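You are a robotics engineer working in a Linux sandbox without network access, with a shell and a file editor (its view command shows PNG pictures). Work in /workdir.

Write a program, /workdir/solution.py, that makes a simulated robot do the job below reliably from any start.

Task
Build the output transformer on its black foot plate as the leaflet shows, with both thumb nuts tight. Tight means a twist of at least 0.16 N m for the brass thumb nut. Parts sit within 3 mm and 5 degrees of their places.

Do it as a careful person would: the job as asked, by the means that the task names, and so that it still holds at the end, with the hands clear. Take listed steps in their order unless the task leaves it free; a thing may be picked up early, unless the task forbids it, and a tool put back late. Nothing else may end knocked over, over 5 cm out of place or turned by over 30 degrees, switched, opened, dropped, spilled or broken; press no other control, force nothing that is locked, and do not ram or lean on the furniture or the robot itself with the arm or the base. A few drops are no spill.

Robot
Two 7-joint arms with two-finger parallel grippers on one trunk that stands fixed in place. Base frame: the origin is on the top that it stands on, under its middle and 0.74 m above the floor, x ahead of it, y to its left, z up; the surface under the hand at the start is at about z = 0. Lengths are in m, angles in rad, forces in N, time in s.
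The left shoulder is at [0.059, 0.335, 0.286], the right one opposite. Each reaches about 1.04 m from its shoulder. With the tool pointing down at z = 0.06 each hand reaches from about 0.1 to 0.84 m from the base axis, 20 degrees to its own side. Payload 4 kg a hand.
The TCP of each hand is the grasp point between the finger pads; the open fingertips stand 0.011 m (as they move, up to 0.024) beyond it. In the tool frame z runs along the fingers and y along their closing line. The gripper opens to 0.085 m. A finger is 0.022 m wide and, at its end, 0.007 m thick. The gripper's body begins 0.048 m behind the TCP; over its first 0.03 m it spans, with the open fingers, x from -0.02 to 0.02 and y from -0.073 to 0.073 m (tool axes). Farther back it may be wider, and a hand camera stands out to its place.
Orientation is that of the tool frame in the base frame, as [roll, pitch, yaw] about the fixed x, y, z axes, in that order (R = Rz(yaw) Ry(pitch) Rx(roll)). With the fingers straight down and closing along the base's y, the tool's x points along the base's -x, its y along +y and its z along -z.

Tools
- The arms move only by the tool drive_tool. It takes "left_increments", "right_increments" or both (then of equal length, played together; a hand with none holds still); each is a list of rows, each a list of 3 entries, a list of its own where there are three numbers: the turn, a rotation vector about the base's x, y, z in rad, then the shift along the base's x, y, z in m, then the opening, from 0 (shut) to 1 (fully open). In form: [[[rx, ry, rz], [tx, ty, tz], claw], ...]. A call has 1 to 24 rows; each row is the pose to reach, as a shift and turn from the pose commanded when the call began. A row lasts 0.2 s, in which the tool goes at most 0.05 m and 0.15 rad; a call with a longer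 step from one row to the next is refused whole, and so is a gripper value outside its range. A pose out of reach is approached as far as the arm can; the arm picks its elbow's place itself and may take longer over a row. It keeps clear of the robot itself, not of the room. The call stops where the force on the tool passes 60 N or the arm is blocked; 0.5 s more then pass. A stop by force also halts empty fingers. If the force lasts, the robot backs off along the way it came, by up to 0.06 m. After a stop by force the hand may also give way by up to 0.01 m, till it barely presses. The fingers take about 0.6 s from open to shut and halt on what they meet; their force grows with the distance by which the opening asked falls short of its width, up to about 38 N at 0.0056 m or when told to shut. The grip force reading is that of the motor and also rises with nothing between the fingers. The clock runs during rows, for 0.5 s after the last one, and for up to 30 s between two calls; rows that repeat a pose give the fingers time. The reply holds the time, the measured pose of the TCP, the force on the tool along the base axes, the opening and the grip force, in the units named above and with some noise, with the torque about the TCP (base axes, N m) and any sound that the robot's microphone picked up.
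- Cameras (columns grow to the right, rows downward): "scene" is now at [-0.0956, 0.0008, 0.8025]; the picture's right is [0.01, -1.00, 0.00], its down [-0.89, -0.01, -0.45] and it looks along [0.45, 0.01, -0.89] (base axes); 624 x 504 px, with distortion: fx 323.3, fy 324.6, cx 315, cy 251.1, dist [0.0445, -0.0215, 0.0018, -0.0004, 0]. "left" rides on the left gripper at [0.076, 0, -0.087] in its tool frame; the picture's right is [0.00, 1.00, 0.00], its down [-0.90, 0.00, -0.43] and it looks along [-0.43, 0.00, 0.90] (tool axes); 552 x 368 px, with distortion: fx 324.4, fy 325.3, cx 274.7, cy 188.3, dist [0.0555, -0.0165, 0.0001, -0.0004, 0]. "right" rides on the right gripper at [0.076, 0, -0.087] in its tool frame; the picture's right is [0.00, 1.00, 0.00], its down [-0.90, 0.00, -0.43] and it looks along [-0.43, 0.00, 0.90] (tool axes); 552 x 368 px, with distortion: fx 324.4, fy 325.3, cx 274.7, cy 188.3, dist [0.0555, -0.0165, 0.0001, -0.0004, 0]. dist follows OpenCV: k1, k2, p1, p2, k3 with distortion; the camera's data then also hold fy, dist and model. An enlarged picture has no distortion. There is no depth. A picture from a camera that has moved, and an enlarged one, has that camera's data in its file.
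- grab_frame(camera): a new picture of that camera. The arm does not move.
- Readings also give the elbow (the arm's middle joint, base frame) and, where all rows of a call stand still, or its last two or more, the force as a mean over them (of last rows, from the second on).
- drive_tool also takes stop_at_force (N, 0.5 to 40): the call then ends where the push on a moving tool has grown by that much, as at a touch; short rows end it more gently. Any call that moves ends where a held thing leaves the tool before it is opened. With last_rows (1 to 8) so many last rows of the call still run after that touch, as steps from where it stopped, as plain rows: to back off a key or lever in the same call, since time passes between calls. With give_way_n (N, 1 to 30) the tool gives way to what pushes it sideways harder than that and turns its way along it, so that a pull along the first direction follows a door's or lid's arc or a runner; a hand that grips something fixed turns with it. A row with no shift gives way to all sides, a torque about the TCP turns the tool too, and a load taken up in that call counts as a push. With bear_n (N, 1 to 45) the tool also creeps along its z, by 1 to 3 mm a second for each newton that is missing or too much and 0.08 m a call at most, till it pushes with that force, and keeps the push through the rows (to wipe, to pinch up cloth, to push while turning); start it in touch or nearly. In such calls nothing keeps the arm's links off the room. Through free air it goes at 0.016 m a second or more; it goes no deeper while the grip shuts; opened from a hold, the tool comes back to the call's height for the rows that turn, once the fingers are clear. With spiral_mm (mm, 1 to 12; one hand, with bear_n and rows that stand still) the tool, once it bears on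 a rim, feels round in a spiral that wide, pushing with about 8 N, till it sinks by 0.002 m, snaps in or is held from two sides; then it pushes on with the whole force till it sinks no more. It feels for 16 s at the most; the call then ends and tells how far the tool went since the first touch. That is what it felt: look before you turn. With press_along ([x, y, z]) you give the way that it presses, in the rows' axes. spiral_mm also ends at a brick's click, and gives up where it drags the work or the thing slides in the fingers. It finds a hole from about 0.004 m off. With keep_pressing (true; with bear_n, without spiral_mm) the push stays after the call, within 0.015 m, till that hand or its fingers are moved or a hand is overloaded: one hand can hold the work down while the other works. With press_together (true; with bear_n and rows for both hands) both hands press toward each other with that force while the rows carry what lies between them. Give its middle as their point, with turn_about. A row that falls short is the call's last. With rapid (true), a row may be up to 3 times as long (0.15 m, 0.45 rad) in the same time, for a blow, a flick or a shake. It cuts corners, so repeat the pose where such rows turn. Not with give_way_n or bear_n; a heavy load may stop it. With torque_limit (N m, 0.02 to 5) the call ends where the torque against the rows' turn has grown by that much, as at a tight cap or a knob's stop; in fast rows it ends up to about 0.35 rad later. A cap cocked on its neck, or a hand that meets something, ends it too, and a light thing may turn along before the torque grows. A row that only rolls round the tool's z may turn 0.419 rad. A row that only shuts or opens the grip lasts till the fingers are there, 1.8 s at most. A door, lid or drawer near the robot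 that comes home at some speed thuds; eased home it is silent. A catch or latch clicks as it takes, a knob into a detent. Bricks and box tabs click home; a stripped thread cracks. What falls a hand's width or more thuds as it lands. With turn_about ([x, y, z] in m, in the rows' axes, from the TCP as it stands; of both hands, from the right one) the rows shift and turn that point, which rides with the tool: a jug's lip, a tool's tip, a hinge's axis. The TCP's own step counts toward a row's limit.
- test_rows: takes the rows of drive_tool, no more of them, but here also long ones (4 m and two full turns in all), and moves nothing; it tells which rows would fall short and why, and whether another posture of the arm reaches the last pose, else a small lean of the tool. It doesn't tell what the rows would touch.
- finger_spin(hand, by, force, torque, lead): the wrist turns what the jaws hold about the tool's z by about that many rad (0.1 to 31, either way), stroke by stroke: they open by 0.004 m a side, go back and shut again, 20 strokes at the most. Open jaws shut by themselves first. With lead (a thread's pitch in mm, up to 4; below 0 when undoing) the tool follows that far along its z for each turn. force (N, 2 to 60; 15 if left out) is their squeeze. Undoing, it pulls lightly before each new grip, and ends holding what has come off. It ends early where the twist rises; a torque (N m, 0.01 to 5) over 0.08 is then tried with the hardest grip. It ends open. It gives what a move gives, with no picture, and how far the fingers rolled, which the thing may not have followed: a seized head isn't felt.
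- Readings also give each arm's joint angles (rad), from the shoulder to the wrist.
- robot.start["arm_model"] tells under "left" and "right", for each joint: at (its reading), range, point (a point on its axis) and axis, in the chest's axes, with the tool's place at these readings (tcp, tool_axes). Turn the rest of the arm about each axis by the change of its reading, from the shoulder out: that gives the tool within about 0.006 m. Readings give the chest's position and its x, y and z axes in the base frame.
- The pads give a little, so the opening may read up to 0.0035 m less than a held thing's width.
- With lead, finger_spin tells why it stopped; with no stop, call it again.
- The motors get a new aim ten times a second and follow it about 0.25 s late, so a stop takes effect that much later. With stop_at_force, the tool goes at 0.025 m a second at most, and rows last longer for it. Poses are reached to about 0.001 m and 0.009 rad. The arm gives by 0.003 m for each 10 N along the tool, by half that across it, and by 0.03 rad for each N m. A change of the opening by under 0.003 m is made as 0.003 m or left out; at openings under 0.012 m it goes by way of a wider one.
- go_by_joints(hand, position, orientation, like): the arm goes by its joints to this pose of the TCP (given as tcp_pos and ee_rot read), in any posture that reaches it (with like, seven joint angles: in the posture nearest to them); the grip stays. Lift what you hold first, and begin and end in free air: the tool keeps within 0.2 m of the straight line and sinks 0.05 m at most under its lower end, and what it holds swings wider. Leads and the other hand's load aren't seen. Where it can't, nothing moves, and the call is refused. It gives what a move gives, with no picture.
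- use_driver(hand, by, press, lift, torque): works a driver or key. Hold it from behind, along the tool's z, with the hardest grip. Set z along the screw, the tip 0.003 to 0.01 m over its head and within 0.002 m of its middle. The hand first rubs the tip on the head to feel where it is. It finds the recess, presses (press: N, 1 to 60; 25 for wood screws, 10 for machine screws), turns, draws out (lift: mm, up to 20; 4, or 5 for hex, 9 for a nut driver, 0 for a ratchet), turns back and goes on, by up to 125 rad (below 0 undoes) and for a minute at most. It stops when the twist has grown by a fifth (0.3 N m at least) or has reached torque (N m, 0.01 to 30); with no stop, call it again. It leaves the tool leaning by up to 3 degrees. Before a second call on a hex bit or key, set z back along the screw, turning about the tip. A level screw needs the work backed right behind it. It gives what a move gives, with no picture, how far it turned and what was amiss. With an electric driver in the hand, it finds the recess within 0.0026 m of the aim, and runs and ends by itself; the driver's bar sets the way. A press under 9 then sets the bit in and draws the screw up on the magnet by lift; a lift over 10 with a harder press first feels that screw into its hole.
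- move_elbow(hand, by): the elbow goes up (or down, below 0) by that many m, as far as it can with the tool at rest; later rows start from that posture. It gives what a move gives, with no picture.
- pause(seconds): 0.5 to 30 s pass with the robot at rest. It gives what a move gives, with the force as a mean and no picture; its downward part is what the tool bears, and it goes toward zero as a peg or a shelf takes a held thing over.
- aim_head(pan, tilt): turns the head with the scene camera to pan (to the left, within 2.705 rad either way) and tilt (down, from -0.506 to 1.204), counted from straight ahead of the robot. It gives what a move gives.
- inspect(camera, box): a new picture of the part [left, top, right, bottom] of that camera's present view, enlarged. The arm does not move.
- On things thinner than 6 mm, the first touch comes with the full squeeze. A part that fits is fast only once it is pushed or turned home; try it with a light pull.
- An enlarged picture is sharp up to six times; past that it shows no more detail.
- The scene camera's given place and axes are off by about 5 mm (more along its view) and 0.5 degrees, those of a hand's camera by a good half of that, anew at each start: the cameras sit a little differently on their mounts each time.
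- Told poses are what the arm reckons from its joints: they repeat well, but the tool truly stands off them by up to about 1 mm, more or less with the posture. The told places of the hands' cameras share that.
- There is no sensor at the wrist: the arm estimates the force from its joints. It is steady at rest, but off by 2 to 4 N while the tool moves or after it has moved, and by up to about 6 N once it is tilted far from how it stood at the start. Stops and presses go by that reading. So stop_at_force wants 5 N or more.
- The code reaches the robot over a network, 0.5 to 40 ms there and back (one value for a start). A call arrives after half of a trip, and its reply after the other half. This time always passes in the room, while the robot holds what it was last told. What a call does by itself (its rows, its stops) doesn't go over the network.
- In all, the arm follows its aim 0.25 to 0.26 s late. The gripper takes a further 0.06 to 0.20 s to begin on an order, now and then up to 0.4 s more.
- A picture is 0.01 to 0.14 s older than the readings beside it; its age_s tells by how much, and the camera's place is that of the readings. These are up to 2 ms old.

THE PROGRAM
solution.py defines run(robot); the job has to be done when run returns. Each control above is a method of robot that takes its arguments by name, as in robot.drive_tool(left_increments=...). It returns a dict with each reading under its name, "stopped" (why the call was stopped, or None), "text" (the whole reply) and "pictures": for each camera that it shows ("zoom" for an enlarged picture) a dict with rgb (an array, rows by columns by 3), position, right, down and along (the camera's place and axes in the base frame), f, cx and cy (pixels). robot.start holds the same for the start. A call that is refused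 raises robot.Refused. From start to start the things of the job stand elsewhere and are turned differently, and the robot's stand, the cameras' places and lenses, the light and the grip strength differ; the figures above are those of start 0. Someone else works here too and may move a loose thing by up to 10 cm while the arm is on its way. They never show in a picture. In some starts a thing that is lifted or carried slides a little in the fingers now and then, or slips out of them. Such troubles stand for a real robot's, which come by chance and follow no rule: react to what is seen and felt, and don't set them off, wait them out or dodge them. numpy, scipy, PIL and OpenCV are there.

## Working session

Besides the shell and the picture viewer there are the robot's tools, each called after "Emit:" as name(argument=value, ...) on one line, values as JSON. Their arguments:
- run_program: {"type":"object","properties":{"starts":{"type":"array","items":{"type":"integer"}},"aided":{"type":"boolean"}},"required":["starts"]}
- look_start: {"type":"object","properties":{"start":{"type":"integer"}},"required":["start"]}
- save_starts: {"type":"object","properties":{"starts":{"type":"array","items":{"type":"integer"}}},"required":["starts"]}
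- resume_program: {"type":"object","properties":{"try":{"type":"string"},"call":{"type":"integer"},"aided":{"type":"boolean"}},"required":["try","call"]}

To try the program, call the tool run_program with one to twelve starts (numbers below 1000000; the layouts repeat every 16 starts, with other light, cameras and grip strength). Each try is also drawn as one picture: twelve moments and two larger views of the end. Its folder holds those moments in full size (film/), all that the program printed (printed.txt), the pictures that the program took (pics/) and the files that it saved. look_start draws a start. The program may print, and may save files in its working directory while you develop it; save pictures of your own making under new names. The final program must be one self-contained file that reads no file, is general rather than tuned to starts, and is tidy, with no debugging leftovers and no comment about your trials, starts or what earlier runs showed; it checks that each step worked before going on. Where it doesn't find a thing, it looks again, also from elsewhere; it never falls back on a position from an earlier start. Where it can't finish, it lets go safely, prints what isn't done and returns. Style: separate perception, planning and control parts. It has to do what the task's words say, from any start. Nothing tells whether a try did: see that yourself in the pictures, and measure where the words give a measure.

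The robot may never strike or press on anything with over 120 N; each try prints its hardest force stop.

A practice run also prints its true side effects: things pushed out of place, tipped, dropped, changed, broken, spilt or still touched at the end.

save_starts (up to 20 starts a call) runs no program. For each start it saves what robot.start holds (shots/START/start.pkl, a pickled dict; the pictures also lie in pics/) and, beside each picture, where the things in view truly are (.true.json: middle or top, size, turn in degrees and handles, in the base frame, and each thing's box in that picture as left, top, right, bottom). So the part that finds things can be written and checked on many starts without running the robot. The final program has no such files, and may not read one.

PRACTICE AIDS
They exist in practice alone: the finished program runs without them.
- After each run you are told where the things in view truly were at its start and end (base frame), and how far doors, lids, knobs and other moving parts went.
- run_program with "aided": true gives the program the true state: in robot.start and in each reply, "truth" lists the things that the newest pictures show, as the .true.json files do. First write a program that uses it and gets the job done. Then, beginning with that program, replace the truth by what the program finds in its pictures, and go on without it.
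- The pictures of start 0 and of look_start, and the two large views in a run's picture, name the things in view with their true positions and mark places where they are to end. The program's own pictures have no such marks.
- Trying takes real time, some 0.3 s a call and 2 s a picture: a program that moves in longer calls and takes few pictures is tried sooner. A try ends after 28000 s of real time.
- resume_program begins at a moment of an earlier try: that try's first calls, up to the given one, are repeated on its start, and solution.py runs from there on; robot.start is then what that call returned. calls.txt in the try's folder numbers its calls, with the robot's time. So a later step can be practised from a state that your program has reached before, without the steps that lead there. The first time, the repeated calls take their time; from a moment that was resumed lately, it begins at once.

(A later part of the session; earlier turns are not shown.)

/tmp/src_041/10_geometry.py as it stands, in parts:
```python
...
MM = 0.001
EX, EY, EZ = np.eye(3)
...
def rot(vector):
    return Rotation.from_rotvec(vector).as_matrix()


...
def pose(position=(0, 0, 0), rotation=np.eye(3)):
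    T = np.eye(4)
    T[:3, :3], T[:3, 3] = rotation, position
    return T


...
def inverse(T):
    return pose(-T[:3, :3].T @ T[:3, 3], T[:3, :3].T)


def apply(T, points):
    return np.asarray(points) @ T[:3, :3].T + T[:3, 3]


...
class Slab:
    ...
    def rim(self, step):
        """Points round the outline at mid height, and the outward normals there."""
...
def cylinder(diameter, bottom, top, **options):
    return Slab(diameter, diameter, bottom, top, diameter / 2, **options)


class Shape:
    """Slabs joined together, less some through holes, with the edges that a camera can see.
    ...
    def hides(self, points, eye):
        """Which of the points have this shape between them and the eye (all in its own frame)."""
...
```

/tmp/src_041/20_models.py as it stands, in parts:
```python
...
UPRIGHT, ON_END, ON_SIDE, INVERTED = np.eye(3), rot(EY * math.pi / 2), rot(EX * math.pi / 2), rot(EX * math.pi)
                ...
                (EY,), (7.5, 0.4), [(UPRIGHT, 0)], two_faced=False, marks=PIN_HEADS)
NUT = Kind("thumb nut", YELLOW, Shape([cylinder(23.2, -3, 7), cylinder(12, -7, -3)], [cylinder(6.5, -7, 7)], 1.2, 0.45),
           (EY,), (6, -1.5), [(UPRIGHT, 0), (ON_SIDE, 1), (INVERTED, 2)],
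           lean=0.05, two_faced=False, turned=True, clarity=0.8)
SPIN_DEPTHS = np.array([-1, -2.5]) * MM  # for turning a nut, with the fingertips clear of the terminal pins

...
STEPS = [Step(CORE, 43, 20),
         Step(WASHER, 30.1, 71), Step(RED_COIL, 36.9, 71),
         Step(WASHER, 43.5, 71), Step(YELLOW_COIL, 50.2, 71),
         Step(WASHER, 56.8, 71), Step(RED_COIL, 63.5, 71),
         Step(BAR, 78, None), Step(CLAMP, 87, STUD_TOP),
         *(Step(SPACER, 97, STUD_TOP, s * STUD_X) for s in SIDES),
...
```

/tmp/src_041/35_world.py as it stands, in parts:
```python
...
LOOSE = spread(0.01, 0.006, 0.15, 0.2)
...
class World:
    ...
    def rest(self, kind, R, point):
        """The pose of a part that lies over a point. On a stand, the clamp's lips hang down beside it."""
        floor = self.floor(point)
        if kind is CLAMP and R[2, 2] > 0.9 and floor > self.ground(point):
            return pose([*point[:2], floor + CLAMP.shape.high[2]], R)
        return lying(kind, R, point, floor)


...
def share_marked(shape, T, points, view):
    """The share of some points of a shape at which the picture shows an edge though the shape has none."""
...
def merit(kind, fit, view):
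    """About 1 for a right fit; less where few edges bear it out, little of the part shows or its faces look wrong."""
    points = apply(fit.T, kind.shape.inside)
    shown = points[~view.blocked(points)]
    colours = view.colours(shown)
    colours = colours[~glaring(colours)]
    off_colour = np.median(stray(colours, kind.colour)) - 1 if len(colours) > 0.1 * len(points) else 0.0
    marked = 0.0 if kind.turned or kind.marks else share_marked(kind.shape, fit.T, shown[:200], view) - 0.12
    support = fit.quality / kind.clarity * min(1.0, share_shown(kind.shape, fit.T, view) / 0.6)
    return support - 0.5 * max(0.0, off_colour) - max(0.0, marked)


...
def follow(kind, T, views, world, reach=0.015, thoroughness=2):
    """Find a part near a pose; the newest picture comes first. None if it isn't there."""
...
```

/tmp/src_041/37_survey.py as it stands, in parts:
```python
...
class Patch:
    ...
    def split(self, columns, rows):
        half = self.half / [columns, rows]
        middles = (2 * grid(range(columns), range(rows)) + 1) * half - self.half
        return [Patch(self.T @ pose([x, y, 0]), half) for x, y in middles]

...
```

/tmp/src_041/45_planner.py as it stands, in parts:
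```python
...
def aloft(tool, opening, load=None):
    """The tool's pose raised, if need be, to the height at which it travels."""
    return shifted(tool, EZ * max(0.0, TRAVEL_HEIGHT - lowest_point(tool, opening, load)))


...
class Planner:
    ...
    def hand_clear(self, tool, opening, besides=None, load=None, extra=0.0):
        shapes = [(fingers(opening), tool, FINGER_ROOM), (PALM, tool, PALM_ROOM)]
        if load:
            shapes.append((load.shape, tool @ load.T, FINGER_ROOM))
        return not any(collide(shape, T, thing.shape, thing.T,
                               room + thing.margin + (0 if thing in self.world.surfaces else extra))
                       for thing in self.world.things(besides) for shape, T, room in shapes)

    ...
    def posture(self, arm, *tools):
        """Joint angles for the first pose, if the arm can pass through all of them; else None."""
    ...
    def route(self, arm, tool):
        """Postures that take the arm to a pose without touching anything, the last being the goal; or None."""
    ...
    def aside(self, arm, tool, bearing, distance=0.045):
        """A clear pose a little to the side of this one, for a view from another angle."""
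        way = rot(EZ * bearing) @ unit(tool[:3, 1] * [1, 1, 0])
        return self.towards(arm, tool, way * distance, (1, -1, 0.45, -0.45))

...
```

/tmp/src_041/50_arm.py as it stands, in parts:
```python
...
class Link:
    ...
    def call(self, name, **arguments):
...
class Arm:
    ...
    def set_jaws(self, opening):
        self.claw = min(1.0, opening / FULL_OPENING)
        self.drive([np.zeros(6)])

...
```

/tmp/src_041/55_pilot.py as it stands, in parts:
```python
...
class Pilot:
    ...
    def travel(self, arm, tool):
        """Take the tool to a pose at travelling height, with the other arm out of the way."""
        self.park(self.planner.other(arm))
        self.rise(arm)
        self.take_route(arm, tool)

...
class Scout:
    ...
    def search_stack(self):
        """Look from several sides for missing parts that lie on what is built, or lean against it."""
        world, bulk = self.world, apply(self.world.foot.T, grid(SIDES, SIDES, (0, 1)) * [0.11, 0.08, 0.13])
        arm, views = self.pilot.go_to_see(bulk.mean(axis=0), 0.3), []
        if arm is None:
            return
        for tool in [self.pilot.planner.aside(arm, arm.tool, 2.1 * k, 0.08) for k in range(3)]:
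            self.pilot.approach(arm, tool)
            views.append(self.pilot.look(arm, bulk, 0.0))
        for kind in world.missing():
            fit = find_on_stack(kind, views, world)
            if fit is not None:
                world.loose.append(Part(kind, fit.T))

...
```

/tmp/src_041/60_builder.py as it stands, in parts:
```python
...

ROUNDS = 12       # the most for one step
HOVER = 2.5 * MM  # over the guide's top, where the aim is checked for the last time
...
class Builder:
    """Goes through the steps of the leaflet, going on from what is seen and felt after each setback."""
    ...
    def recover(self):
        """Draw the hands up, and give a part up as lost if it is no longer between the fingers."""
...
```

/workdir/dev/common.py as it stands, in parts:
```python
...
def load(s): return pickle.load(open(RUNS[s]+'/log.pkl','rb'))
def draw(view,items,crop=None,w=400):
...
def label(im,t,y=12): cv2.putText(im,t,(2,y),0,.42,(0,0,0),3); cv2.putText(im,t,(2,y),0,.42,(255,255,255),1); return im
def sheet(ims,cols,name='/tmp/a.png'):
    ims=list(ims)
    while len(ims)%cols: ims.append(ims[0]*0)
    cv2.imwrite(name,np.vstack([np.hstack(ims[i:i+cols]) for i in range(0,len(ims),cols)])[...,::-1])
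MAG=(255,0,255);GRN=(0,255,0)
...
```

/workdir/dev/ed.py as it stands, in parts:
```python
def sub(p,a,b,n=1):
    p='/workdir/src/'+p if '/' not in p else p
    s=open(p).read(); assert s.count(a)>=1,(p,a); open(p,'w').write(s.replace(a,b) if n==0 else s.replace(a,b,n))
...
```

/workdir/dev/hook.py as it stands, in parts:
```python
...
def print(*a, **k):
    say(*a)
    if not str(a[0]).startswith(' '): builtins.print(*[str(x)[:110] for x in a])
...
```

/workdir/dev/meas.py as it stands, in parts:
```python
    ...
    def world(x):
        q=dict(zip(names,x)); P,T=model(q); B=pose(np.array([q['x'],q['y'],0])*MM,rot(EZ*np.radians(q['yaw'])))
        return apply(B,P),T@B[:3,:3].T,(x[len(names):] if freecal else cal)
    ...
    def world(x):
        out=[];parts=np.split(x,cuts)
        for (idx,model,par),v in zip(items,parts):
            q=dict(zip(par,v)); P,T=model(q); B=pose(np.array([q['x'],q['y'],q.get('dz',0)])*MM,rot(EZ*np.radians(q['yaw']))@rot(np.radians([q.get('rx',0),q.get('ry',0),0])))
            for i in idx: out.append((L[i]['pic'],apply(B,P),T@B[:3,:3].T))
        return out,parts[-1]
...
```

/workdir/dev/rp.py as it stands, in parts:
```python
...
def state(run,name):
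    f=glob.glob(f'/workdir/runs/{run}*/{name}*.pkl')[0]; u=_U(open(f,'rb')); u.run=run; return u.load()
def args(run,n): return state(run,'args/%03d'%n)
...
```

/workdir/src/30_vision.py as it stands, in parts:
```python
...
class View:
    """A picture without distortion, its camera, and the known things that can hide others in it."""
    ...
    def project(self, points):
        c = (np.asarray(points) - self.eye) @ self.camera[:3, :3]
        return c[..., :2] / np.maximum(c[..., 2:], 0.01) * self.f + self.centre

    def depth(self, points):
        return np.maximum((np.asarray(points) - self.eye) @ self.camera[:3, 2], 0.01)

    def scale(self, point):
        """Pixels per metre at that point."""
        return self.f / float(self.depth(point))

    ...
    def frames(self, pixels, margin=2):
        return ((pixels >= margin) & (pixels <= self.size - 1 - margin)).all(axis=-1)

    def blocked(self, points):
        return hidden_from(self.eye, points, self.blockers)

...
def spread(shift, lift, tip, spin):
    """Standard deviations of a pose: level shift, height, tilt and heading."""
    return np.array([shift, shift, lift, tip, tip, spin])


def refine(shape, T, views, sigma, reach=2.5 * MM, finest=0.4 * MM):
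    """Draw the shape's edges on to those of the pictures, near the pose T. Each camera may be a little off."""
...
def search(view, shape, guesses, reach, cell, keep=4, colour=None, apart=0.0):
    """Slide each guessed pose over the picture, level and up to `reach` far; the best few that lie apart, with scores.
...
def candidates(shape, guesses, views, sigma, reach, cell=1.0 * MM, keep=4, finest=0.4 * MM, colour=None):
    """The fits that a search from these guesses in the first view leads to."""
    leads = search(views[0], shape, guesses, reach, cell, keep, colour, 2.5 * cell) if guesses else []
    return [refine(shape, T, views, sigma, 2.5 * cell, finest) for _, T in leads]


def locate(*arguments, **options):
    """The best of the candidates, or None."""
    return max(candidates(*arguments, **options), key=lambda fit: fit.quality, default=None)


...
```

View /tmp/a.png

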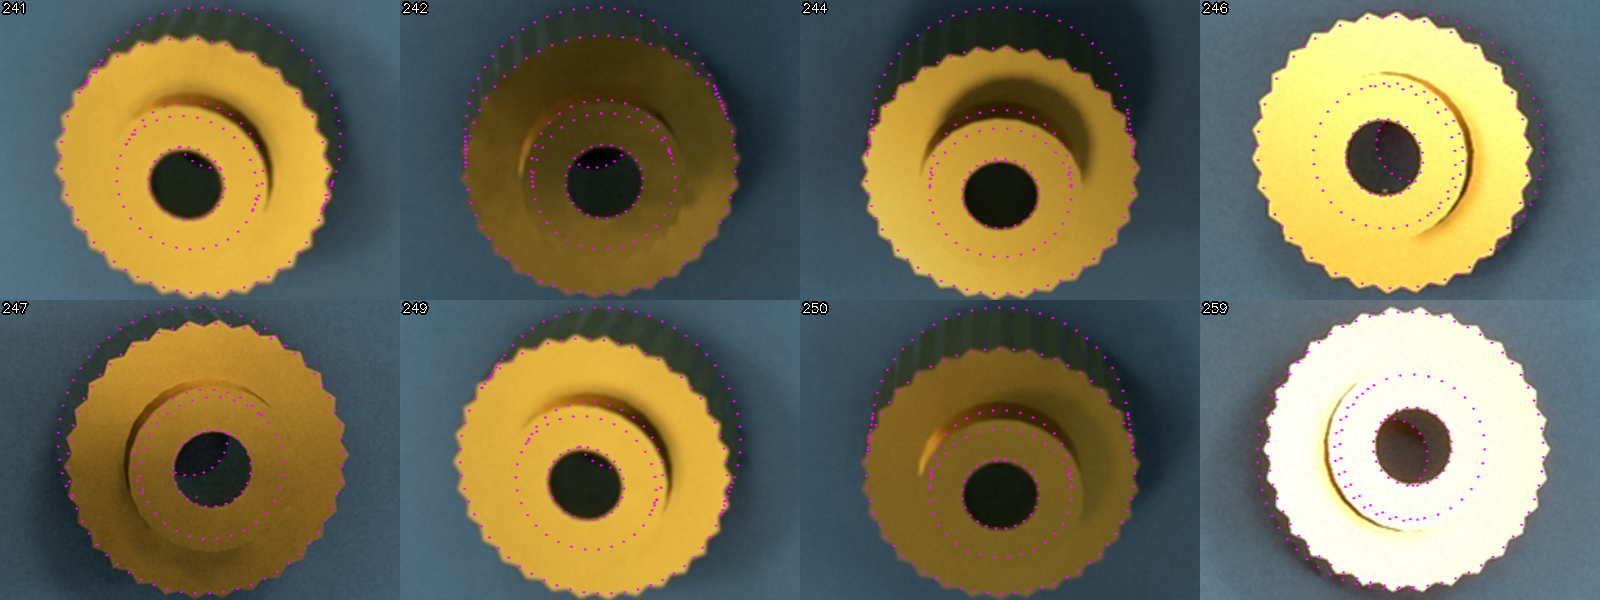

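```bash
cd /workdir && cat > /tmp/t2.py <<'EOF'
exec(open('/workdir/dev/rp.py').read())
D=[]
for n in (241,242,244,246,247,249,250,259,277,279,280,285,286,289):
    name,a,k,r=args('041_start41',n); D.append((n,a[2][0],r.T if n>260 else None,a[1],a[3]))
for dia,h in ((12,4),(13,4),(13.5,4),(14,4),(14.5,4),(14,3.5),(14,4.5),(14,5)):
    sh=Shape([cylinder(23.2, -7+h, 7), cylinder(dia, -7, -7+h)], [cylinder(6.5, -7, 7)], 1.2, 0.45)
    q=[]
    for n,v,T,T0,w in D:
        if T is None:
            P=w.rest(NUT,INVERTED,T0[:3,3]); T=locate(sh,[P],[v],spread(5*MM,.3*MM,.003,.1),0.015,0.7*MM,7).T
            q.append(refine(sh,T,[v],spread(5*MM,.3*MM,.003,.1),1.5*MM).quality)
        else: q.append(refine(sh,T,[v],LOOSE,1.5*MM).quality)
    print(dia,h,np.array(q),'%.3f %.3f'%(np.mean(q[:8]),np.mean(q[8:])))
sh=Shape([cylinder(23.2, -3, 7), cylinder(14, -7, -3)], [cylinder(6.5, -7, 7)], 1.2, 0.45)
sheet([label(draw(v,[(sh,refine(sh,T,[v],LOOSE,1.5*MM).T,MAG)],1.4),str(n)) for n,v,T,T0,w in D[8:12]],4)
EOF
python /tmp/t2.py
```

```text
12 4 [0.62 0.73 0.61 0.6  0.66 0.66 0.64 0.6  0.49 0.76 0.8  0.95 0.8  0.93] 0.642 0.788
13 4 [0.62 0.75 0.67 0.66 0.7  0.67 0.69 0.61 0.75 0.79 0.81 0.95 0.85 0.93] 0.672 0.846
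13.5 4 [0.71 0.75 0.72 0.66 0.75 0.72 0.73 0.61 0.57 0.8  0.81 0.95 0.86 0.93] 0.705 0.820
14 4 [0.71 0.74 0.71 0.7  0.77 0.73 0.76 0.55 0.69 0.79 0.81 0.95 0.85 0.93] 0.708 0.837
14.5 4 [0.7  0.68 0.71 0.62 0.71 0.73 0.72 0.57 0.67 0.75 0.81 0.95 0.79 0.93] 0.680 0.815
14 3.5 [0.68 0.74 0.72 0.7  0.74 0.73 0.74 0.51 0.64 0.73 0.75 0.94 0.77 0.9 ] 0.694 0.790
14 4.5 [0.69 0.7  0.71 0.69 0.77 0.73 0.75 0.58 0.62 0.71 0.79 0.94 0.8  0.95] 0.702 0.802
14 5 [0.66 0.71 0.69 0.72 0.75 0.7  0.72 0.59 0.5  0.65 0.7  0.9  0.73 0.9 ] 0.694 0.728
```

View /tmp/a.png

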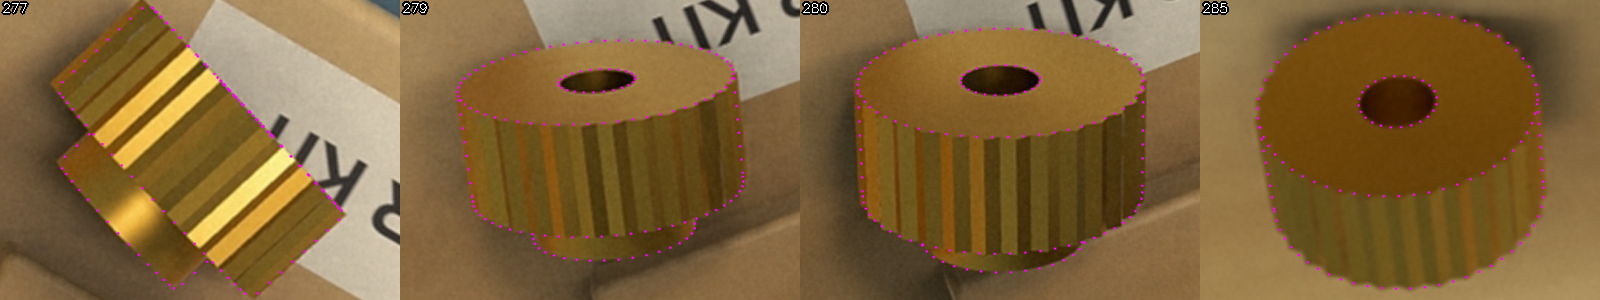

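```bash
cd /workdir && sed -i 's/cylinder(12, -7, -3)/cylinder(14, -7, -3)/' src/20_models.py && cat > /tmp/t3.py <<'EOF'
exec(open('/workdir/dev/rp.py').read())
D=[]
for d in sorted(glob.glob('/workdir/runs/04[01]_*')):
    run=os.path.basename(d); cur=None
    for l in open(d+'/log.txt'):
        if ' STEP ' in l: cur=l.split()[3]
        m=re.search(r'follow #(\d+) q',l)
        if m and cur=='thumb':
            name,a,k,r=args(run,int(m[1]))
            if a[0] is NUT and len(a[2])==1 and a[2][0].depth(r.T[:3,3])<0.4 and abs(r.T[2,2])>.8: D.append((run,int(m[1]),a[1],a[2][0],a[3],r.T))
print(len(D))
for run,n,T0,v,w,T in D:
    inv=run=='041_start41' and 241<=n<=271
    if not inv and n%3: continue
    out=[]
    for R in (UPRIGHT,INVERTED):
        P=w.rest(NUT,R,T[:3,3])
        fits=candidates(NUT.shape,[P,pose(P[:3,3],rot(EX*.2)@R),pose(P[:3,3],rot(EY*.2)@R),pose(P[:3,3],rot(-EX*.2)@R),pose(P[:3,3],rot(-EY*.2)@R)],[v],LOOSE,0.008,0.7*MM,4,colour=NUT.colour)
        f=max(fits,key=lambda f:f.quality); out.append(f)
    up,iv=out
    ring=apply(up.T,np.array([[r*math.cos(a),r*math.sin(a),7] for r in (5.5,6.3,7,7.7,8.5,9.2) for a in np.arange(0,6.28,.2)])*MM)
    C=Shape([cylinder(14,-7,-3)],step=1.2)
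    f=follow(NUT,T0,[v],w)
    print(run[4:],n,'INV' if inv else 'up ','qup %.2f qinv %.2f'%(up.quality,iv.quality),'marked %.2f'%share_marked(NUT.shape,up.T,ring,v),'collar %.2f'%refine(C,iv.T,[v],spread(.5*MM,.5*MM,.003,.01),0.8*MM).quality,'follow z22 %.2f m%.2f'%(f.T[2,2],f.merit),flush=True)
EOF
timeout 570 python /tmp/t3.py
```

```text
120
start32 234 up  qup 0.82 qinv 0.65 marked 0.00 collar 0.11 follow z22 0.99 m1.04
start32 237 up  qup 0.90 qinv 0.48 marked 0.00 collar 0.08 follow z22 1.00 m1.09
start32 246 up  qup 0.84 qinv 0.46 marked 0.00 collar 0.02 follow z22 1.00 m1.05
start33 225 up  qup 0.63 qinv 0.47 marked 0.00 collar 0.00 follow z22 0.84 m0.99
start33 228 up  qup 0.84 qinv 0.50 marked 0.00 collar 0.02 follow z22 1.00 m1.04
start33 243 up  qup 0.92 qinv 0.50 marked 0.00 collar 0.00 follow z22 1.00 m1.14
start34 255 up  qup 0.91 qinv 0.51 marked 0.00 collar 0.02 follow z22 1.00 m1.15
start35 228 up  qup 0.84 qinv 0.45 marked 0.00 collar 0.00 follow z22 1.00 m1.07
start36 249 up  qup 0.88 qinv 0.49 marked 0.00 collar 0.00 follow z22 1.00 m1.11
start37 231 up  qup 0.84 qinv 0.46 marked 0.00 collar 0.15 follow z22 1.00 m1.06
start38 234 up  qup 0.76 qinv 0.44 marked 0.00 collar 0.00 follow z22 1.00 m1.01
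start39 234 up  qup 0.84 qinv 0.47 marked 0.00 collar 0.00 follow z22 1.00 m1.07
start40 276 up  qup 0.92 qinv 0.51 marked 0.00 collar 0.18 follow z22 1.00 m1.15
start41 231 up  qup 0.88 qinv 0.47 marked 0.00 collar 0.00 follow z22 1.00 m1.11
start41 234 up  qup 0.76 qinv 0.50 marked 0.00 collar 0.00 follow z22 1.00 m1.00
start41 241 INV qup 0.65 qinv 0.72 marked 0.29 collar 0.57 follow z22 -1.00 m0.90
start41 242 INV qup 0.73 qinv 0.72 marked 0.15 collar 0.78 follow z22 1.00 m0.90
start41 244 INV qup 0.68 qinv 0.75 marked 0.26 collar 0.78 follow z22 -1.00 m0.89
start41 246 INV qup 0.70 qinv 0.72 marked 0.21 collar 0.67 follow z22 0.96 m0.90
start41 247 INV qup 0.68 qinv 0.76 marked 0.15 collar 0.81 follow z22 -1.00 m0.96
start41 249 INV qup 0.66 qinv 0.75 marked 0.29 collar 0.67 follow z22 -1.00 m0.92
start41 250 INV qup 0.66 qinv 0.75 marked 0.29 collar 0.67 follow z22 -1.00 m0.94
start41 252 INV qup 0.71 qinv 0.74 marked 0.27 collar 0.75 follow z22 -1.00 m0.88
start41 253 INV qup 0.68 qinv 0.77 marked 0.16 collar 0.91 follow z22 -1.00 m0.96
start41 255 INV qup 0.66 qinv 0.72 marked 0.29 collar 0.70 follow z22 -1.00 m0.87
start41 256 INV qup 0.73 qinv 0.77 marked 0.12 collar 0.75 follow z22 -1.00 m0.96
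start41 258 INV qup 0.69 qinv 0.72 marked 0.31 collar 0.58 follow z22 0.99 m0.74
start41 259 INV qup 0.86 qinv 0.62 marked 0.19 collar 0.48 follow z22 0.98 m1.06
start41 261 INV qup 0.67 qinv 0.73 marked 0.35 collar 0.70 follow z22 -1.00 m0.89
start41 263 INV qup 0.66 qinv 0.78 marked 0.17 collar 0.83 follow z22 -1.00 m1.00
start41 264 INV qup 0.64 qinv 0.74 marked 0.33 collar 0.65 follow z22 -1.00 m0.91
start41 266 INV qup 0.73 qinv 0.74 marked 0.26 collar 0.82 follow z22 -1.00 m0.89
start41 267 INV qup 0.67 qinv 0.79 marked 0.14 collar 0.91 follow z22 -1.00 m0.97
start41 269 INV qup 0.73 qinv 0.75 marked 0.10 collar 0.70 follow z22 -1.00 m0.92
start41 270 INV qup 0.65 qinv 0.77 marked 0.12 collar 0.87 follow z22 -1.00 m0.94
start41 294 up  qup 0.94 qinv 0.51 marked 0.00 collar 0.00 follow z22 1.00 m1.15
start42 231 up  qup 0.86 qinv 0.47 marked 0.00 collar 0.00 follow z22 1.00 m0.96
start42 246 up  qup 0.83 qinv 0.45 marked 0.00 collar 0.02 follow z22 1.00 m1.01
start42 255 up  qup 0.83 qinv 0.46 marked 0.00 collar 0.00 follow z22 1.00 m1.03
start43 225 up  qup 0.81 qinv 0.45 marked 0.00 collar 0.03 follow z22 1.00 m0.90
start43 240 up  qup 0.89 qinv 0.49 marked 0.00 collar 0.05 follow z22 1.00 m1.14
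start46 219 up  qup 0.84 qinv 0.51 marked 0.00 collar 0.18 follow z22 1.00 m1.08
start46 243 up  qup 0.93 qinv 0.54 marked 0.00 collar 0.15 follow z22 1.00 m1.15
start47 222 up  qup 0.84 qinv 0.47 marked 0.00 collar 0.08 follow z22 1.00 m1.05
start47 237 up  qup 0.67 qinv 0.73 marked 0.22 collar 0.85 follow z22 -1.00 m0.91
start47 240 up  qup 0.63 qinv 0.68 marked 0.40 collar 0.83 follow z22 -1.00 m0.86
start47 276 up  qup 0.84 qinv 0.45 marked 0.00 collar 0.25 follow z22 1.00 m1.05
start48 219 up  qup 0.84 qinv 0.62 marked 0.00 collar 0.00 follow z22 0.99 m1.15
start48 222 up  qup 0.86 qinv 0.45 marked 0.00 collar 0.02 follow z22 1.00 m1.06
start48 231 up  qup 0.93 qinv 0.53 marked 0.00 collar 0.00 follow z22 1.00 m1.16
start49 231 up  qup 0.88 qinv 0.49 marked 0.00 collar 0.05 follow z22 1.00 m1.09
start49 240 up  qup 0.95 qinv 0.53 marked 0.00 collar 0.15 follow z22 1.00 m1.21
start52 246 up  qup 0.84 qinv 0.45 marked 0.00 collar 0.00 follow z22 1.00 m1.06
```

```bash
cd /workdir && cat > /tmp/e.py <<'EOF'
exec(open('/workdir/dev/ed.py').read())
f='src/20_models.py'
sub(f,'''SPIN_DEPTHS = ''','''NUT_FACE = np.vstack([cylinder(d, 7, 7).rim(1.5 * MM)[0] for d in (12.5, 14, 15.5, 17)])  # plain, unlike its underside
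SPIN_DEPTHS = ''')
f='src/35_world.py'
sub(f,'''    marked = 0.0 if kind.turned or kind.marks else share_marked(kind.shape, fit.T, shown[:200], view) - 0.12
''','''    if kind is NUT:
        face = apply(fit.T, NUT_FACE[~NUT.shape.hides(NUT_FACE, apply(inverse(fit.T), view.eye))])
        marked = min(0.3, 2 * share_marked(NUT.shape, fit.T, face[~view.blocked(face)], view))
    else:
        marked = 0.0 if kind.turned or kind.marks else share_marked(kind.shape, fit.T, shown[:200], view) - 0.12
''')
EOF
python /tmp/e.py; cat > /tmp/t4.py <<'EOF'
exec(open('/workdir/dev/rp.py').read())
def mk(T,v):
    face=apply(T, NUT_FACE[~NUT.shape.hides(NUT_FACE, apply(inverse(T), v.eye))]); return share_marked(NUT.shape,T,face,v)
for d in sorted(glob.glob('/workdir/runs/04[01]_*')):
    run=os.path.basename(d)
    try: b=state(run,'state_0_')
    except Exception as e: continue
    out=[]
    for f in sorted(glob.glob(d+'/pics/0[0-3]*_zoom.json')):
        j=json.load(open(f))
        if j['position'][2]<.7: continue
        j['rgb']=cv2.imread(f[:-5]+'.png')[...,::-1]; v=View(j,b.scout.correction)
        for p in b.world.loose:
            if p.kind is NUT and v.frames(v.project(p.T[:3,3]),25) and v.scale(p.T[:3,3])>900:
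                fit=refine(NUT.shape,p.T,[v],LOOSE,3*MM)
                if fit.quality>.6: out.append('%.2f/%.2f'%(fit.quality,mk(fit.T,v)))
    print(run,*out)
for run,ns in (('041_start41',(241,242,244,246,247,249,250,252,253,255,256,258,259,261,263,264,266,267,269,270,276,277,279,280,285,286,289)),):
    for n in ns:
        name,a,k,r=args(run,n); f=follow(*a,**k); print(n,'z22 %.2f m%.2f'%(f.T[2,2],f.merit),end='; ')
EOF
timeout 570 python /tmp/t4.py; echo; grep -c "STEP 13" runs/041_start41/log.txt; sed -n '/STEP 13 thumb nut 765/,$p' runs/041_start41/log.txt | grep "STEP\|SETBACK\|plan \|follow\|pick_out\|in_hand" | cut -c1-170 | head -24
```

```text
040_start32 0.91/0.00 0.89/0.00
040_start33 0.92/0.00 0.92/0.00
040_start34
040_start35
040_start36
040_start37
040_start38
040_start39 0.77/0.00
041_start40 0.90/0.00 0.98/0.00
041_start41
041_start42
041_start43 0.92/0.00
041_start46 0.92/0.00
041_start47 0.73/0.00
041_start48 0.94/0.00 0.98/0.00
041_start49 0.92/0.00 0.89/0.00
041_start52
241 z22 -1.00 m0.90; 242 z22 -1.00 m0.92; 244 z22 -1.00 m0.89; 246 z22 -1.00 m0.86; 247 z22 -1.00 m0.96; 249 z22 -1.00 m0.92; 250 z22 -1.00 m0.94; 252 z22 -1.00 m0.88; 253 z22 -1.00 m0.96; 255 z22 -1.00 m0.87; 256 z22 -1.00 m0.96; 258 z22 -1.00 m0.76; 259 z22 -1.00 m0.75; 261 z22 -1.00 m0.89; 263 z22 -1.00 m1.00; 264 z22 -1.00 m0.91; 266 z22 -1.00 m0.89; 267 z22 -1.00 m0.97; 269 z22 -1.00 m0.92; 270 z22 -1.00 m0.94; 276 z22 0.00 m0.84; 277 z22 0.00 m0.87; 279 z22 0.00 m0.98; 280 z22 -0.00 m1.00; 285 z22 0.00 m0.87; 286 z22 0.00 m1.05; 289 z22 -0.00 m0.88; 
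11
1451.9 STEP 13 thumb nut 765
1451.9    plan thumb nut 1 None 0.0s
1451.9    plan thumb nut 4 ('right', 'cost 8.02', 'tilt 30', 'yaw 164', 'open 35', array([-0.  ,  0.  , 19.67])) 1.2s
1458.8    follow #289 q0.93 m0.87 at [309.17 -19.41  20.59] moved [-0.83  0.59 -0.   -0.23 -0.77  0.13] 1.4s
1458.8    plan thumb nut 1 None 0.1s
1458.8    plan thumb nut 4 ('right', 'cost 7.94', 'tilt 30', 'yaw 164', 'open 35', array([ 0.  , -0.  , 19.67])) 1.2s
1463.3    follow #290 q0.91 m0.79 at [309.07 -19.59  20.59] moved [-0.11 -0.18 -0.    0.06  0.2   0.42] 0.6s
1463.3    follow #291 q0.92 m0.79 at [309.12 -19.51  20.59] moved [ 0.05  0.08 -0.   -0.18 -0.63 -0.21] 1.0s
1473.3    find_in_hand #292 q0.77 at [-1.3  -0.08 19.57] moved [-1.06 -0.08  0.78 -0.53  7.27 -0.91] 0.4s
1473.3    plan thumb nut 1 ('right', 'cost 0.11', 'tilt 0', 'yaw 45', 'open 35', array([ 0.  ,  0.  , 25.17])) 0.6s
1491.6 STEP 13 thumb nut 784
1491.6    plan thumb nut 1 ('right', 'cost 0.12', 'tilt 0', 'yaw 135', 'open 35', array([ 0.  ,  0.  , 25.17])) 1.1s
1499.7    follow #293 q0.90 m1.13 at [300.25 -20.23  16.  ] moved [ 0.25 -0.23  0.    0.32  1.57  0.  ] 0.7s
1499.7    plan thumb nut 1 ('right', 'cost 0.15', 'tilt 0', 'yaw 45', 'open 35', array([-0.  ,  0.  , 25.17])) 0.1s
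1507.4    follow #294 q0.92 m1.15 at [300.55 -20.42  16.  ] moved [ 0.31 -0.19  0.    0.97  0.75 -0.  ] 0.7s
1507.4    follow #295 q0.91 m1.14 at [300.42 -20.33  16.  ] moved [-0.14  0.09  0.    0.14  1.07  0.  ] 1.0s
1517.1    find_in_hand #296 q0.92 at [-0.63  0.24 24.58] moved [-0.4   0.24 -0.43  2.3  -1.35  0.  ] 0.2s
1525.6    find_in_hand #299 q0.88 at [ 0.17 -0.42 26.02] moved [ 0.81 -0.66  1.44 -3.74  0.73 -0.  ] 0.3s
1529.1    find_in_hand #300 q0.78 at [ 0.79 -0.59 24.88] moved [ 0.61 -0.17 -1.14 -5.93  7.03  0.03] 0.3s
1530.6    find_in_hand #301 q0.82 at [ 0.33 -0.38 24.91] moved [-0.46  0.21  0.03  2.52 -2.23 -0.02] 0.3s
1532.1    find_in_hand #302 q0.80 at [ 0.59 -0.48 24.71] moved [ 0.03  0.   -0.19  1.4  -1.29 -0.01] 0.2s
1673.6 STEP 14 fasten 840
```

```bash
cd /workdir && sed -i 's/^ROUNDS = 12 /ROUNDS = 24 /' src/60_builder.py; for s in 40 52; do grep -B13 -A1 "!! SETBACK the core bar doesn't sit" runs/041_start$s/log.txt | cut -c1-170; echo; done; grep -B8 "!! SETBACK the clamp" runs/041_start49/log.txt | cut -c1-170; grep -h -A3 "STEP 7" /dev/null; for d in runs/04[01]_*; do sed -n '/STEP 7/,/STEP 8/p' $d/log.txt | grep find_known | tail -1 | sed 's/.*moved//'; done
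```

```text
 899.1      [429] drive_tool l {'stop_at_force': 9} [462.8 472.4  34.4] F [0.1, 1.1, -0.1] w 0.0365 q3 0.00 
 902.4      [431] drive_tool l {'stop_at_force': 7} [462.6 471.5  32.6] F [0.0, 0.9, -0.4] w 0.0285 q3 0.01 stopped in row 6 (left hand): the force on the tool changed by
 906.4    find_in_hand #174 q0.90 at [-0.25  0.42 26.57] moved [-0.47  0.42  0.36 -5.44 -2.52 -1.7 ] 0.5s
 912.8    find_known #175 q0.69 at [249.38 194.52  -0.05] moved [-0.29 -0.31 -0.07 -4.87  1.86  4.02] 0.7s
 912.8    find_in_hand #177 q0.92 at [ 0.02  1.11 26.43] moved [ 0.28  0.68 -0.14  9.72 -3.22  1.26] 0.3s
 916.7    find_in_hand #178 q0.90 at [ 0.33  0.51 25.57] moved [ 0.31 -0.6  -0.86 -4.06 11.74 -1.7 ] 0.3s
 918.3    find_in_hand #179 q0.90 at [ 0.27  0.82 25.57] moved [-0.06  0.32 -0.   -3.32 -0.25 -1.04] 0.2s
 919.6    find_in_hand #180 q0.87 at [ 0.14  0.83 25.64] moved [-0.16  0.17  0.07 -0.85 -0.12  0.07] 0.2s
 921.0    aim [0.61 0.61 0.03 4.24 2.54 1.4 ]
 922.3      [449] drive_tool l {'stop_at_force': 7} [250.3 195.  104.2] F [-1.0, 1.3, 1.8] w 0.024 q3 -0.02 
 923.2      [450] drive_tool l {'stop_at_force': 7} [250.6 195.1 104.2] F [-1.3, 0.6, 7.5] w 0.024 q3 -0.02 
 933.2    find_known #181 q0.89 at [250.61 194.42  78.15] moved [ 1.11 -0.53  0.2   1.63 -3.11 -4.17] 0.4s
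 933.2    find_near_seat #183 q0.92 at [250.64 194.44  78.  ] moved [  1.14  -0.51   0.05   9.68 -12.06  -4.97] 0.7s
 933.2 !! SETBACK the core bar doesn't sit right
 933.2 Setback: the core bar doesn't sit right

 572.3      [321] drive_tool l {'stop_at_force': 9} [464.9 523.2  35.6] F [-0.1, -0.6, -0.2] w 0.0364 q3 0.00 
 575.4      [323] drive_tool l {'stop_at_force': 7} [465.  523.4  32.3] F [-2.0, -1.1, 4.2] w 0.0284 q3 0.01 
 580.1    find_in_hand #142 q0.98 at [ 3.46 -0.34 26.18] moved [ 0.2  -0.34  0.43 -2.41  4.12 -2.24] 0.7s
 586.9    find_known #143 q0.68 at [299.82 194.98  -0.32] moved [ 0.06 -0.34 -0.33 -4.64 -0.15  1.16] 1.0s
 586.9    find_in_hand #145 q0.90 at [ 4.32  0.99 26.13] moved [ 0.86  1.32 -0.05  2.8  -2.74  2.08] 0.2s
 590.8    find_in_hand #146 q0.91 at [ 4.66  0.65 25.34] moved [ 0.34 -0.34 -0.79 -1.86  8.56 -0.63] 0.9s
 592.8    find_in_hand #147 q0.90 at [ 4.29  0.67 25.46] moved [-0.37  0.02  0.11  2.11 -3.23  0.25] 0.7s
 594.9    find_in_hand #148 q0.89 at [ 4.44  0.73 25.68] moved [-0.03  0.07  0.28  1.58 -1.93 -0.62] 0.3s
 596.3    aim [ 0.16 -0.57 -0.37 -1.05 -3.77 -0.84]
 597.5      [341] drive_tool l {'stop_at_force': 7} [300.7 199.3 103.6] F [0.4, -1.6, 2.2] w 0.024 q3 -0.02 
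 598.4      [342] drive_tool l {'stop_at_force': 7} [300.8 199.3 103.5] F [0.8, -2.9, 7.0] w 0.024 q3 -0.02 
 607.7    find_known #149 q0.86 at [300.86 195.1   77.57] moved [ 1.05 -0.21 -0.12  1.29 -2.15 -1.43] 0.3s
 607.7    find_near_seat #151 q0.88 at [300.9  195.12  77.42] moved [  1.08  -0.19  -0.27   7.31 -10.56  -1.49] 1.3s
 607.7 !! SETBACK the core bar doesn't sit right
 607.7 Setback: the core bar doesn't sit right

 642.6    find_known #158 q0.86 at [299.56  -4.54   0.23] moved [ 0.25 -0.01  0.44 -0.81  1.86  1.22] 2.4s
 642.6    find_in_hand #162 q0.83 at [ 0.18  0.96 16.66] moved [-0.41 -0.01  0.24  0.7  -2.42 -2.16] 0.7s
 648.4    find_in_hand #163 q0.82 at [ 0.82  1.14 16.56] moved [ 0.64  0.18 -0.11 -1.16  0.99  1.4 ] 0.8s
 650.5    find_in_hand #164 q0.88 at [ 0.37  0.77 16.35] moved [-0.45 -0.37 -0.21 -1.48 -0.62 -0.27] 0.8s
 652.5    find_in_hand #165 q0.89 at [ 0.48  0.81 16.28] moved [-0.11 -0.15 -0.17  0.64  2.37  0.38] 1.1s
 655.0    aim [-0.31 -0.03 -0.62  0.2   0.17 -3.53]
 656.9      [393] drive_tool l {'stop_at_force': 7} [300.2  -3.4 136.7] F [-2.2, 0.1, -1.6] w 0.034 q3 -0.03 
 659.6      [394] drive_tool l {'stop_at_force': 7} [300.4  -3.6 108.2] F [-1.9, -0.9, 0.5] w 0.034 q3 -0.03 stopped in row 9 (left hand): the force on the tool changed b
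 659.6 !! SETBACK the clamp doesn't go home
 [-0.85  0.57 -0.28 -1.97 -1.7   0.27] 0.6s
 [-0.31  0.13 -0.05 -1.62 -2.11 -0.23] 0.3s
 [ 0.01 -0.3  -0.94 -1.22 -0.46  5.08] 0.5s
 [ 0.39 -0.4  -0.06 -0.82 -2.55  0.03] 1.0s
 [ 0.22 -0.57 -0.25  0.86 -1.74 -4.12] 0.7s
 [-0.19 -0.34 -0.51  0.83 -2.66 -1.39] 1.0s
 [-0.88  0.41  0.49 -0.41 -2.19  3.96] 0.6s
 [-0.02 -0.08 -0.76  0.81 -1.78  2.01] 0.7s
 [ 1.11 -0.53  0.2   1.63 -3.11 -4.17] 0.4s
 [ 0.33 -1.03 -0.66 -0.07 -2.38  0.99] 0.3s
 [ 0.59  0.14 -0.46  1.44 -2.37 -3.31] 0.3s
 [-0.46 -0.44 -0.32  0.71 -3.51 -2.34] 1.0s
 [-0.25  0.15 -0.59 -0.36 -1.47  1.45] 0.7s
 [-0.65  0.34 -0.67  0.99 -2.17 -1.34] 0.4s
 [ 0.09  0.44 -0.18 -1.05 -0.97 -0.21] 0.3s
 [ 0.09  0.35 -0.3  -2.22 -0.91  2.66] 0.5s
 [-0.06 -0.11 -1.   -1.38 -2.93  2.58] 1.2s
```

```bash
cd /workdir && for d in runs/03[1-3]_* runs/036* runs/04*; do grep -h "left the tool\|slipped out\|seen in the hand" $d/log.txt | grep -v "Setback:" | grep -B0 "\[.*\] \(drive\|go_by\)" | sed "s#^#$(basename $d) #" | cut -c1-150; done; grep -h "!! SETBACK" runs/03[1-3]_*/log.txt runs/04*/log.txt | sed 's/.*SETBACK //; s/row [0-9]*//; s/left\|right/X/g' | cut -c1-90 | sort | uniq -c | sort -rn
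```

```text
031_start0  461.4      [284] drive_tool l  [280.3 150.1 164.7] F [-0.5, -1.6, -1.6] w 0.0291 q3 -0.03 stopped in row 5 (left hand): the held thing lef
031_start0 --
031_start0  605.9      [411] drive_tool r  [164.9 -43.3 139. ] F [0.1, 1.4, 0.3] w 0.0 q3 -0.07 stopped in row 4 (right hand): the held thing left the
031_start6  447.4      [223] go_by_joints r  [277.2 344.1 171.3] F [1.8, -0.4, 0.9] w 0.0 q3 -0.04 stopped (right hand): the held thing left the tool;
031_start6 --
031_start6  634.5      [389] drive_tool r  [273.8 347.7 166.8] F [0.4, -0.1, 1.1] w 0.0371 q3 -0.02 stopped in row 5 (right hand): the held thing left
033_start20  204.2      [134] drive_tool r  [266.4 343.8 167.1] F [1.4, -0.8, 0.9] w 0.0 q3 -0.04 stopped in row 5 (right hand): the held thing left t
033_start22  762.7      [554] drive_tool r  [492.2 -73.6  65. ] F [-1.4, 1.4, -0.9] w 0.0 q3 -0.03 stopped in row 1 (right hand): the held thing left 
033_start23  410.8      [241] drive_tool r  [298.3 177.9 167. ] F [-1.2, 0.1, -0.7] w 0.0136 q3 0.05 stopped in row 4 (right hand): the held thing lef
033_start23 --
033_start23  432.2      [256] go_by_joints l  [325.9 319.5 171. ] F [1.7, 0.9, 0.8] w 0.0 q3 -0.08 stopped (left hand): the held thing left the tool; 
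036_start3  827.5      [598] go_by_joints r  [389.8 -26.9 192.3] F [1.9, -1.0, -0.1] w 0.0 q3 0.01 stopped (right hand): the held thing left the tool;
036_start3 --
036_start3 1019.1      [680] go_by_joints l  [305.6  37.4 174.3] F [0.0, -1.5, 1.0] w 0.0 q3 0.01 stopped (left hand): the held thing left the tool; t
041_start41 1100.7      [590] drive_tool r  [180.5  79.8 137. ] F [-0.6, -0.4, 0.1] w 0.0 q3 -0.03 stopped in row 4 (right hand): the held thing left 
041_start41 --
041_start41 1326.1      [707] drive_tool l  [168.9 110.8 162.5] F [-0.9, -0.4, -0.6] w 0.0 q3 -0.04 stopped in row 5 (left hand): the held thing left 
041_start47  771.0      [483] drive_tool l  [334.6 242.  164.8] F [-1.3, 0.2, 0.9] w 0.0 q3 0.06 stopped in row 1 (left hand): the held thing left the
041_start47 --
041_start47  949.9      [561] drive_tool r  [361.7 218.4 165.2] F [-0.6, 1.4, -0.4] w 0.0 q3 -0.01 stopped in row 5 (right hand): the held thing left 
041_start47 --
041_start47 1018.6      [590] drive_tool r  [358.2 226.9 165.1] F [-0.1, 1.5, -0.4] w 0.0 q3 -0.02 stopped in row 5 (right hand): the held thing left 
041_start48 1152.8      [594] drive_tool r  [ 337.4 -172.8  138.3] F [-0.7, 1.9, -0.4] w 0.0 q3 0.01 stopped in row 4 (right hand): the held thing lef
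     12 the X arm stopped short: stopped in  (X hand): the held thing X the tool; the commanded po
      5 the red coil isn't where it was seen
      4 the jaws didn't close on the thumb nut
      3 the spacer isn't where it was seen
      3 the spacer doesn't go home
      3 the fingers met something over the red coil
      3 the core bar isn't where it was seen
      3 the core bar doesn't sit X
      2 the jaws didn't close on the spacer
      2 the jaws didn't close on the core bar
      2 the X arm stopped short: stopped (X hand): the held thing X the tool; the commanded pose i
      1 the yellow coil isn't where it was seen
      1 the thumb nut isn't where it was seen
      1 the red coil can't be pinned down
      1 the jaws didn't close on the yellow coil
      1 the jaws didn't close on the red coil
      1 the core doesn't go home
      1 the clamp doesn't go home
      1 the X arm stopped short: None
```

```bash
cd /workdir && cat > /tmp/e.py <<'EOF'
exec(open('/workdir/dev/ed.py').read())
f='src/55_pilot.py'
sub(f,'''        for tool in [self.pilot.planner.aside(arm, arm.tool, 2.1 * k, 0.08) for k in range(3)]:
''','''        first = self.pilot.planner.random.uniform(0, math.pi)
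        for tool in [self.pilot.planner.aside(arm, arm.tool, first + 2.1 * k, 0.08) for k in range(3)]:
''')
EOF
python /tmp/e.py
cat > dev/drop2.py <<'EOF'

# ---- practice: let go of parts on purpose after the lift or on the way, to try the recovery
START = int(os.getcwd().rsplit('start', 1)[1].split('_')[0].split('/')[0])
_rng = np.random.default_rng(START)
DROPS = set(_rng.choice(14, 4, replace=False).tolist())
_build_in = Builder.build_in
def _dropping(self, arm, step, feel):
    if STEPS.index(step) not in DROPS: return _build_in(self, arm, step, feel)
    DROPS.remove(STEPS.index(step)); part = arm.load
    share = 0 if _rng.random() < 0.65 else _rng.random()
    way = (self.world.foot.T - arm.tool)[:3, 3] * [1, 1, 0] * share
    for _ in range(10):
        tip = rot(EZ * _rng.uniform(0, 6.3)) @ EX * _rng.uniform(0, 0.45)
        tool = aloft(pose(arm.tool[:3, 3] + way, rot(tip) @ arm.tool[:3, :3]), arm.opening, part)
        if self.planner.posture(arm, tool) is not None and self.planner.hand_clear(tool, 0.06, load=part, extra=0.01) and self.planner.route(arm, tool):
            self.pilot.travel(arm, tool); break
    arm.set_jaws(arm.load_width + 0.02); self.pilot.link.call('pause', seconds=1); arm.set_jaws(0)
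    print('DROP', part.kind.name, '%.1f' % share)
    self.recover(); self.tries = 0
    class _Dropped(Setback): pass
    raise _Dropped('')
Builder.build_in = _dropping
_print = print
def print(*a, **k):
    if a[0] != 'Setback: ': _print(*[str(x).replace('arm stopped short: stopped', '')[:70] for x in a])
EOF
./build.sh dev/hook.py dev/drop2.py; cp -r src /tmp/src_042
```

```text
2668 solution.py
```

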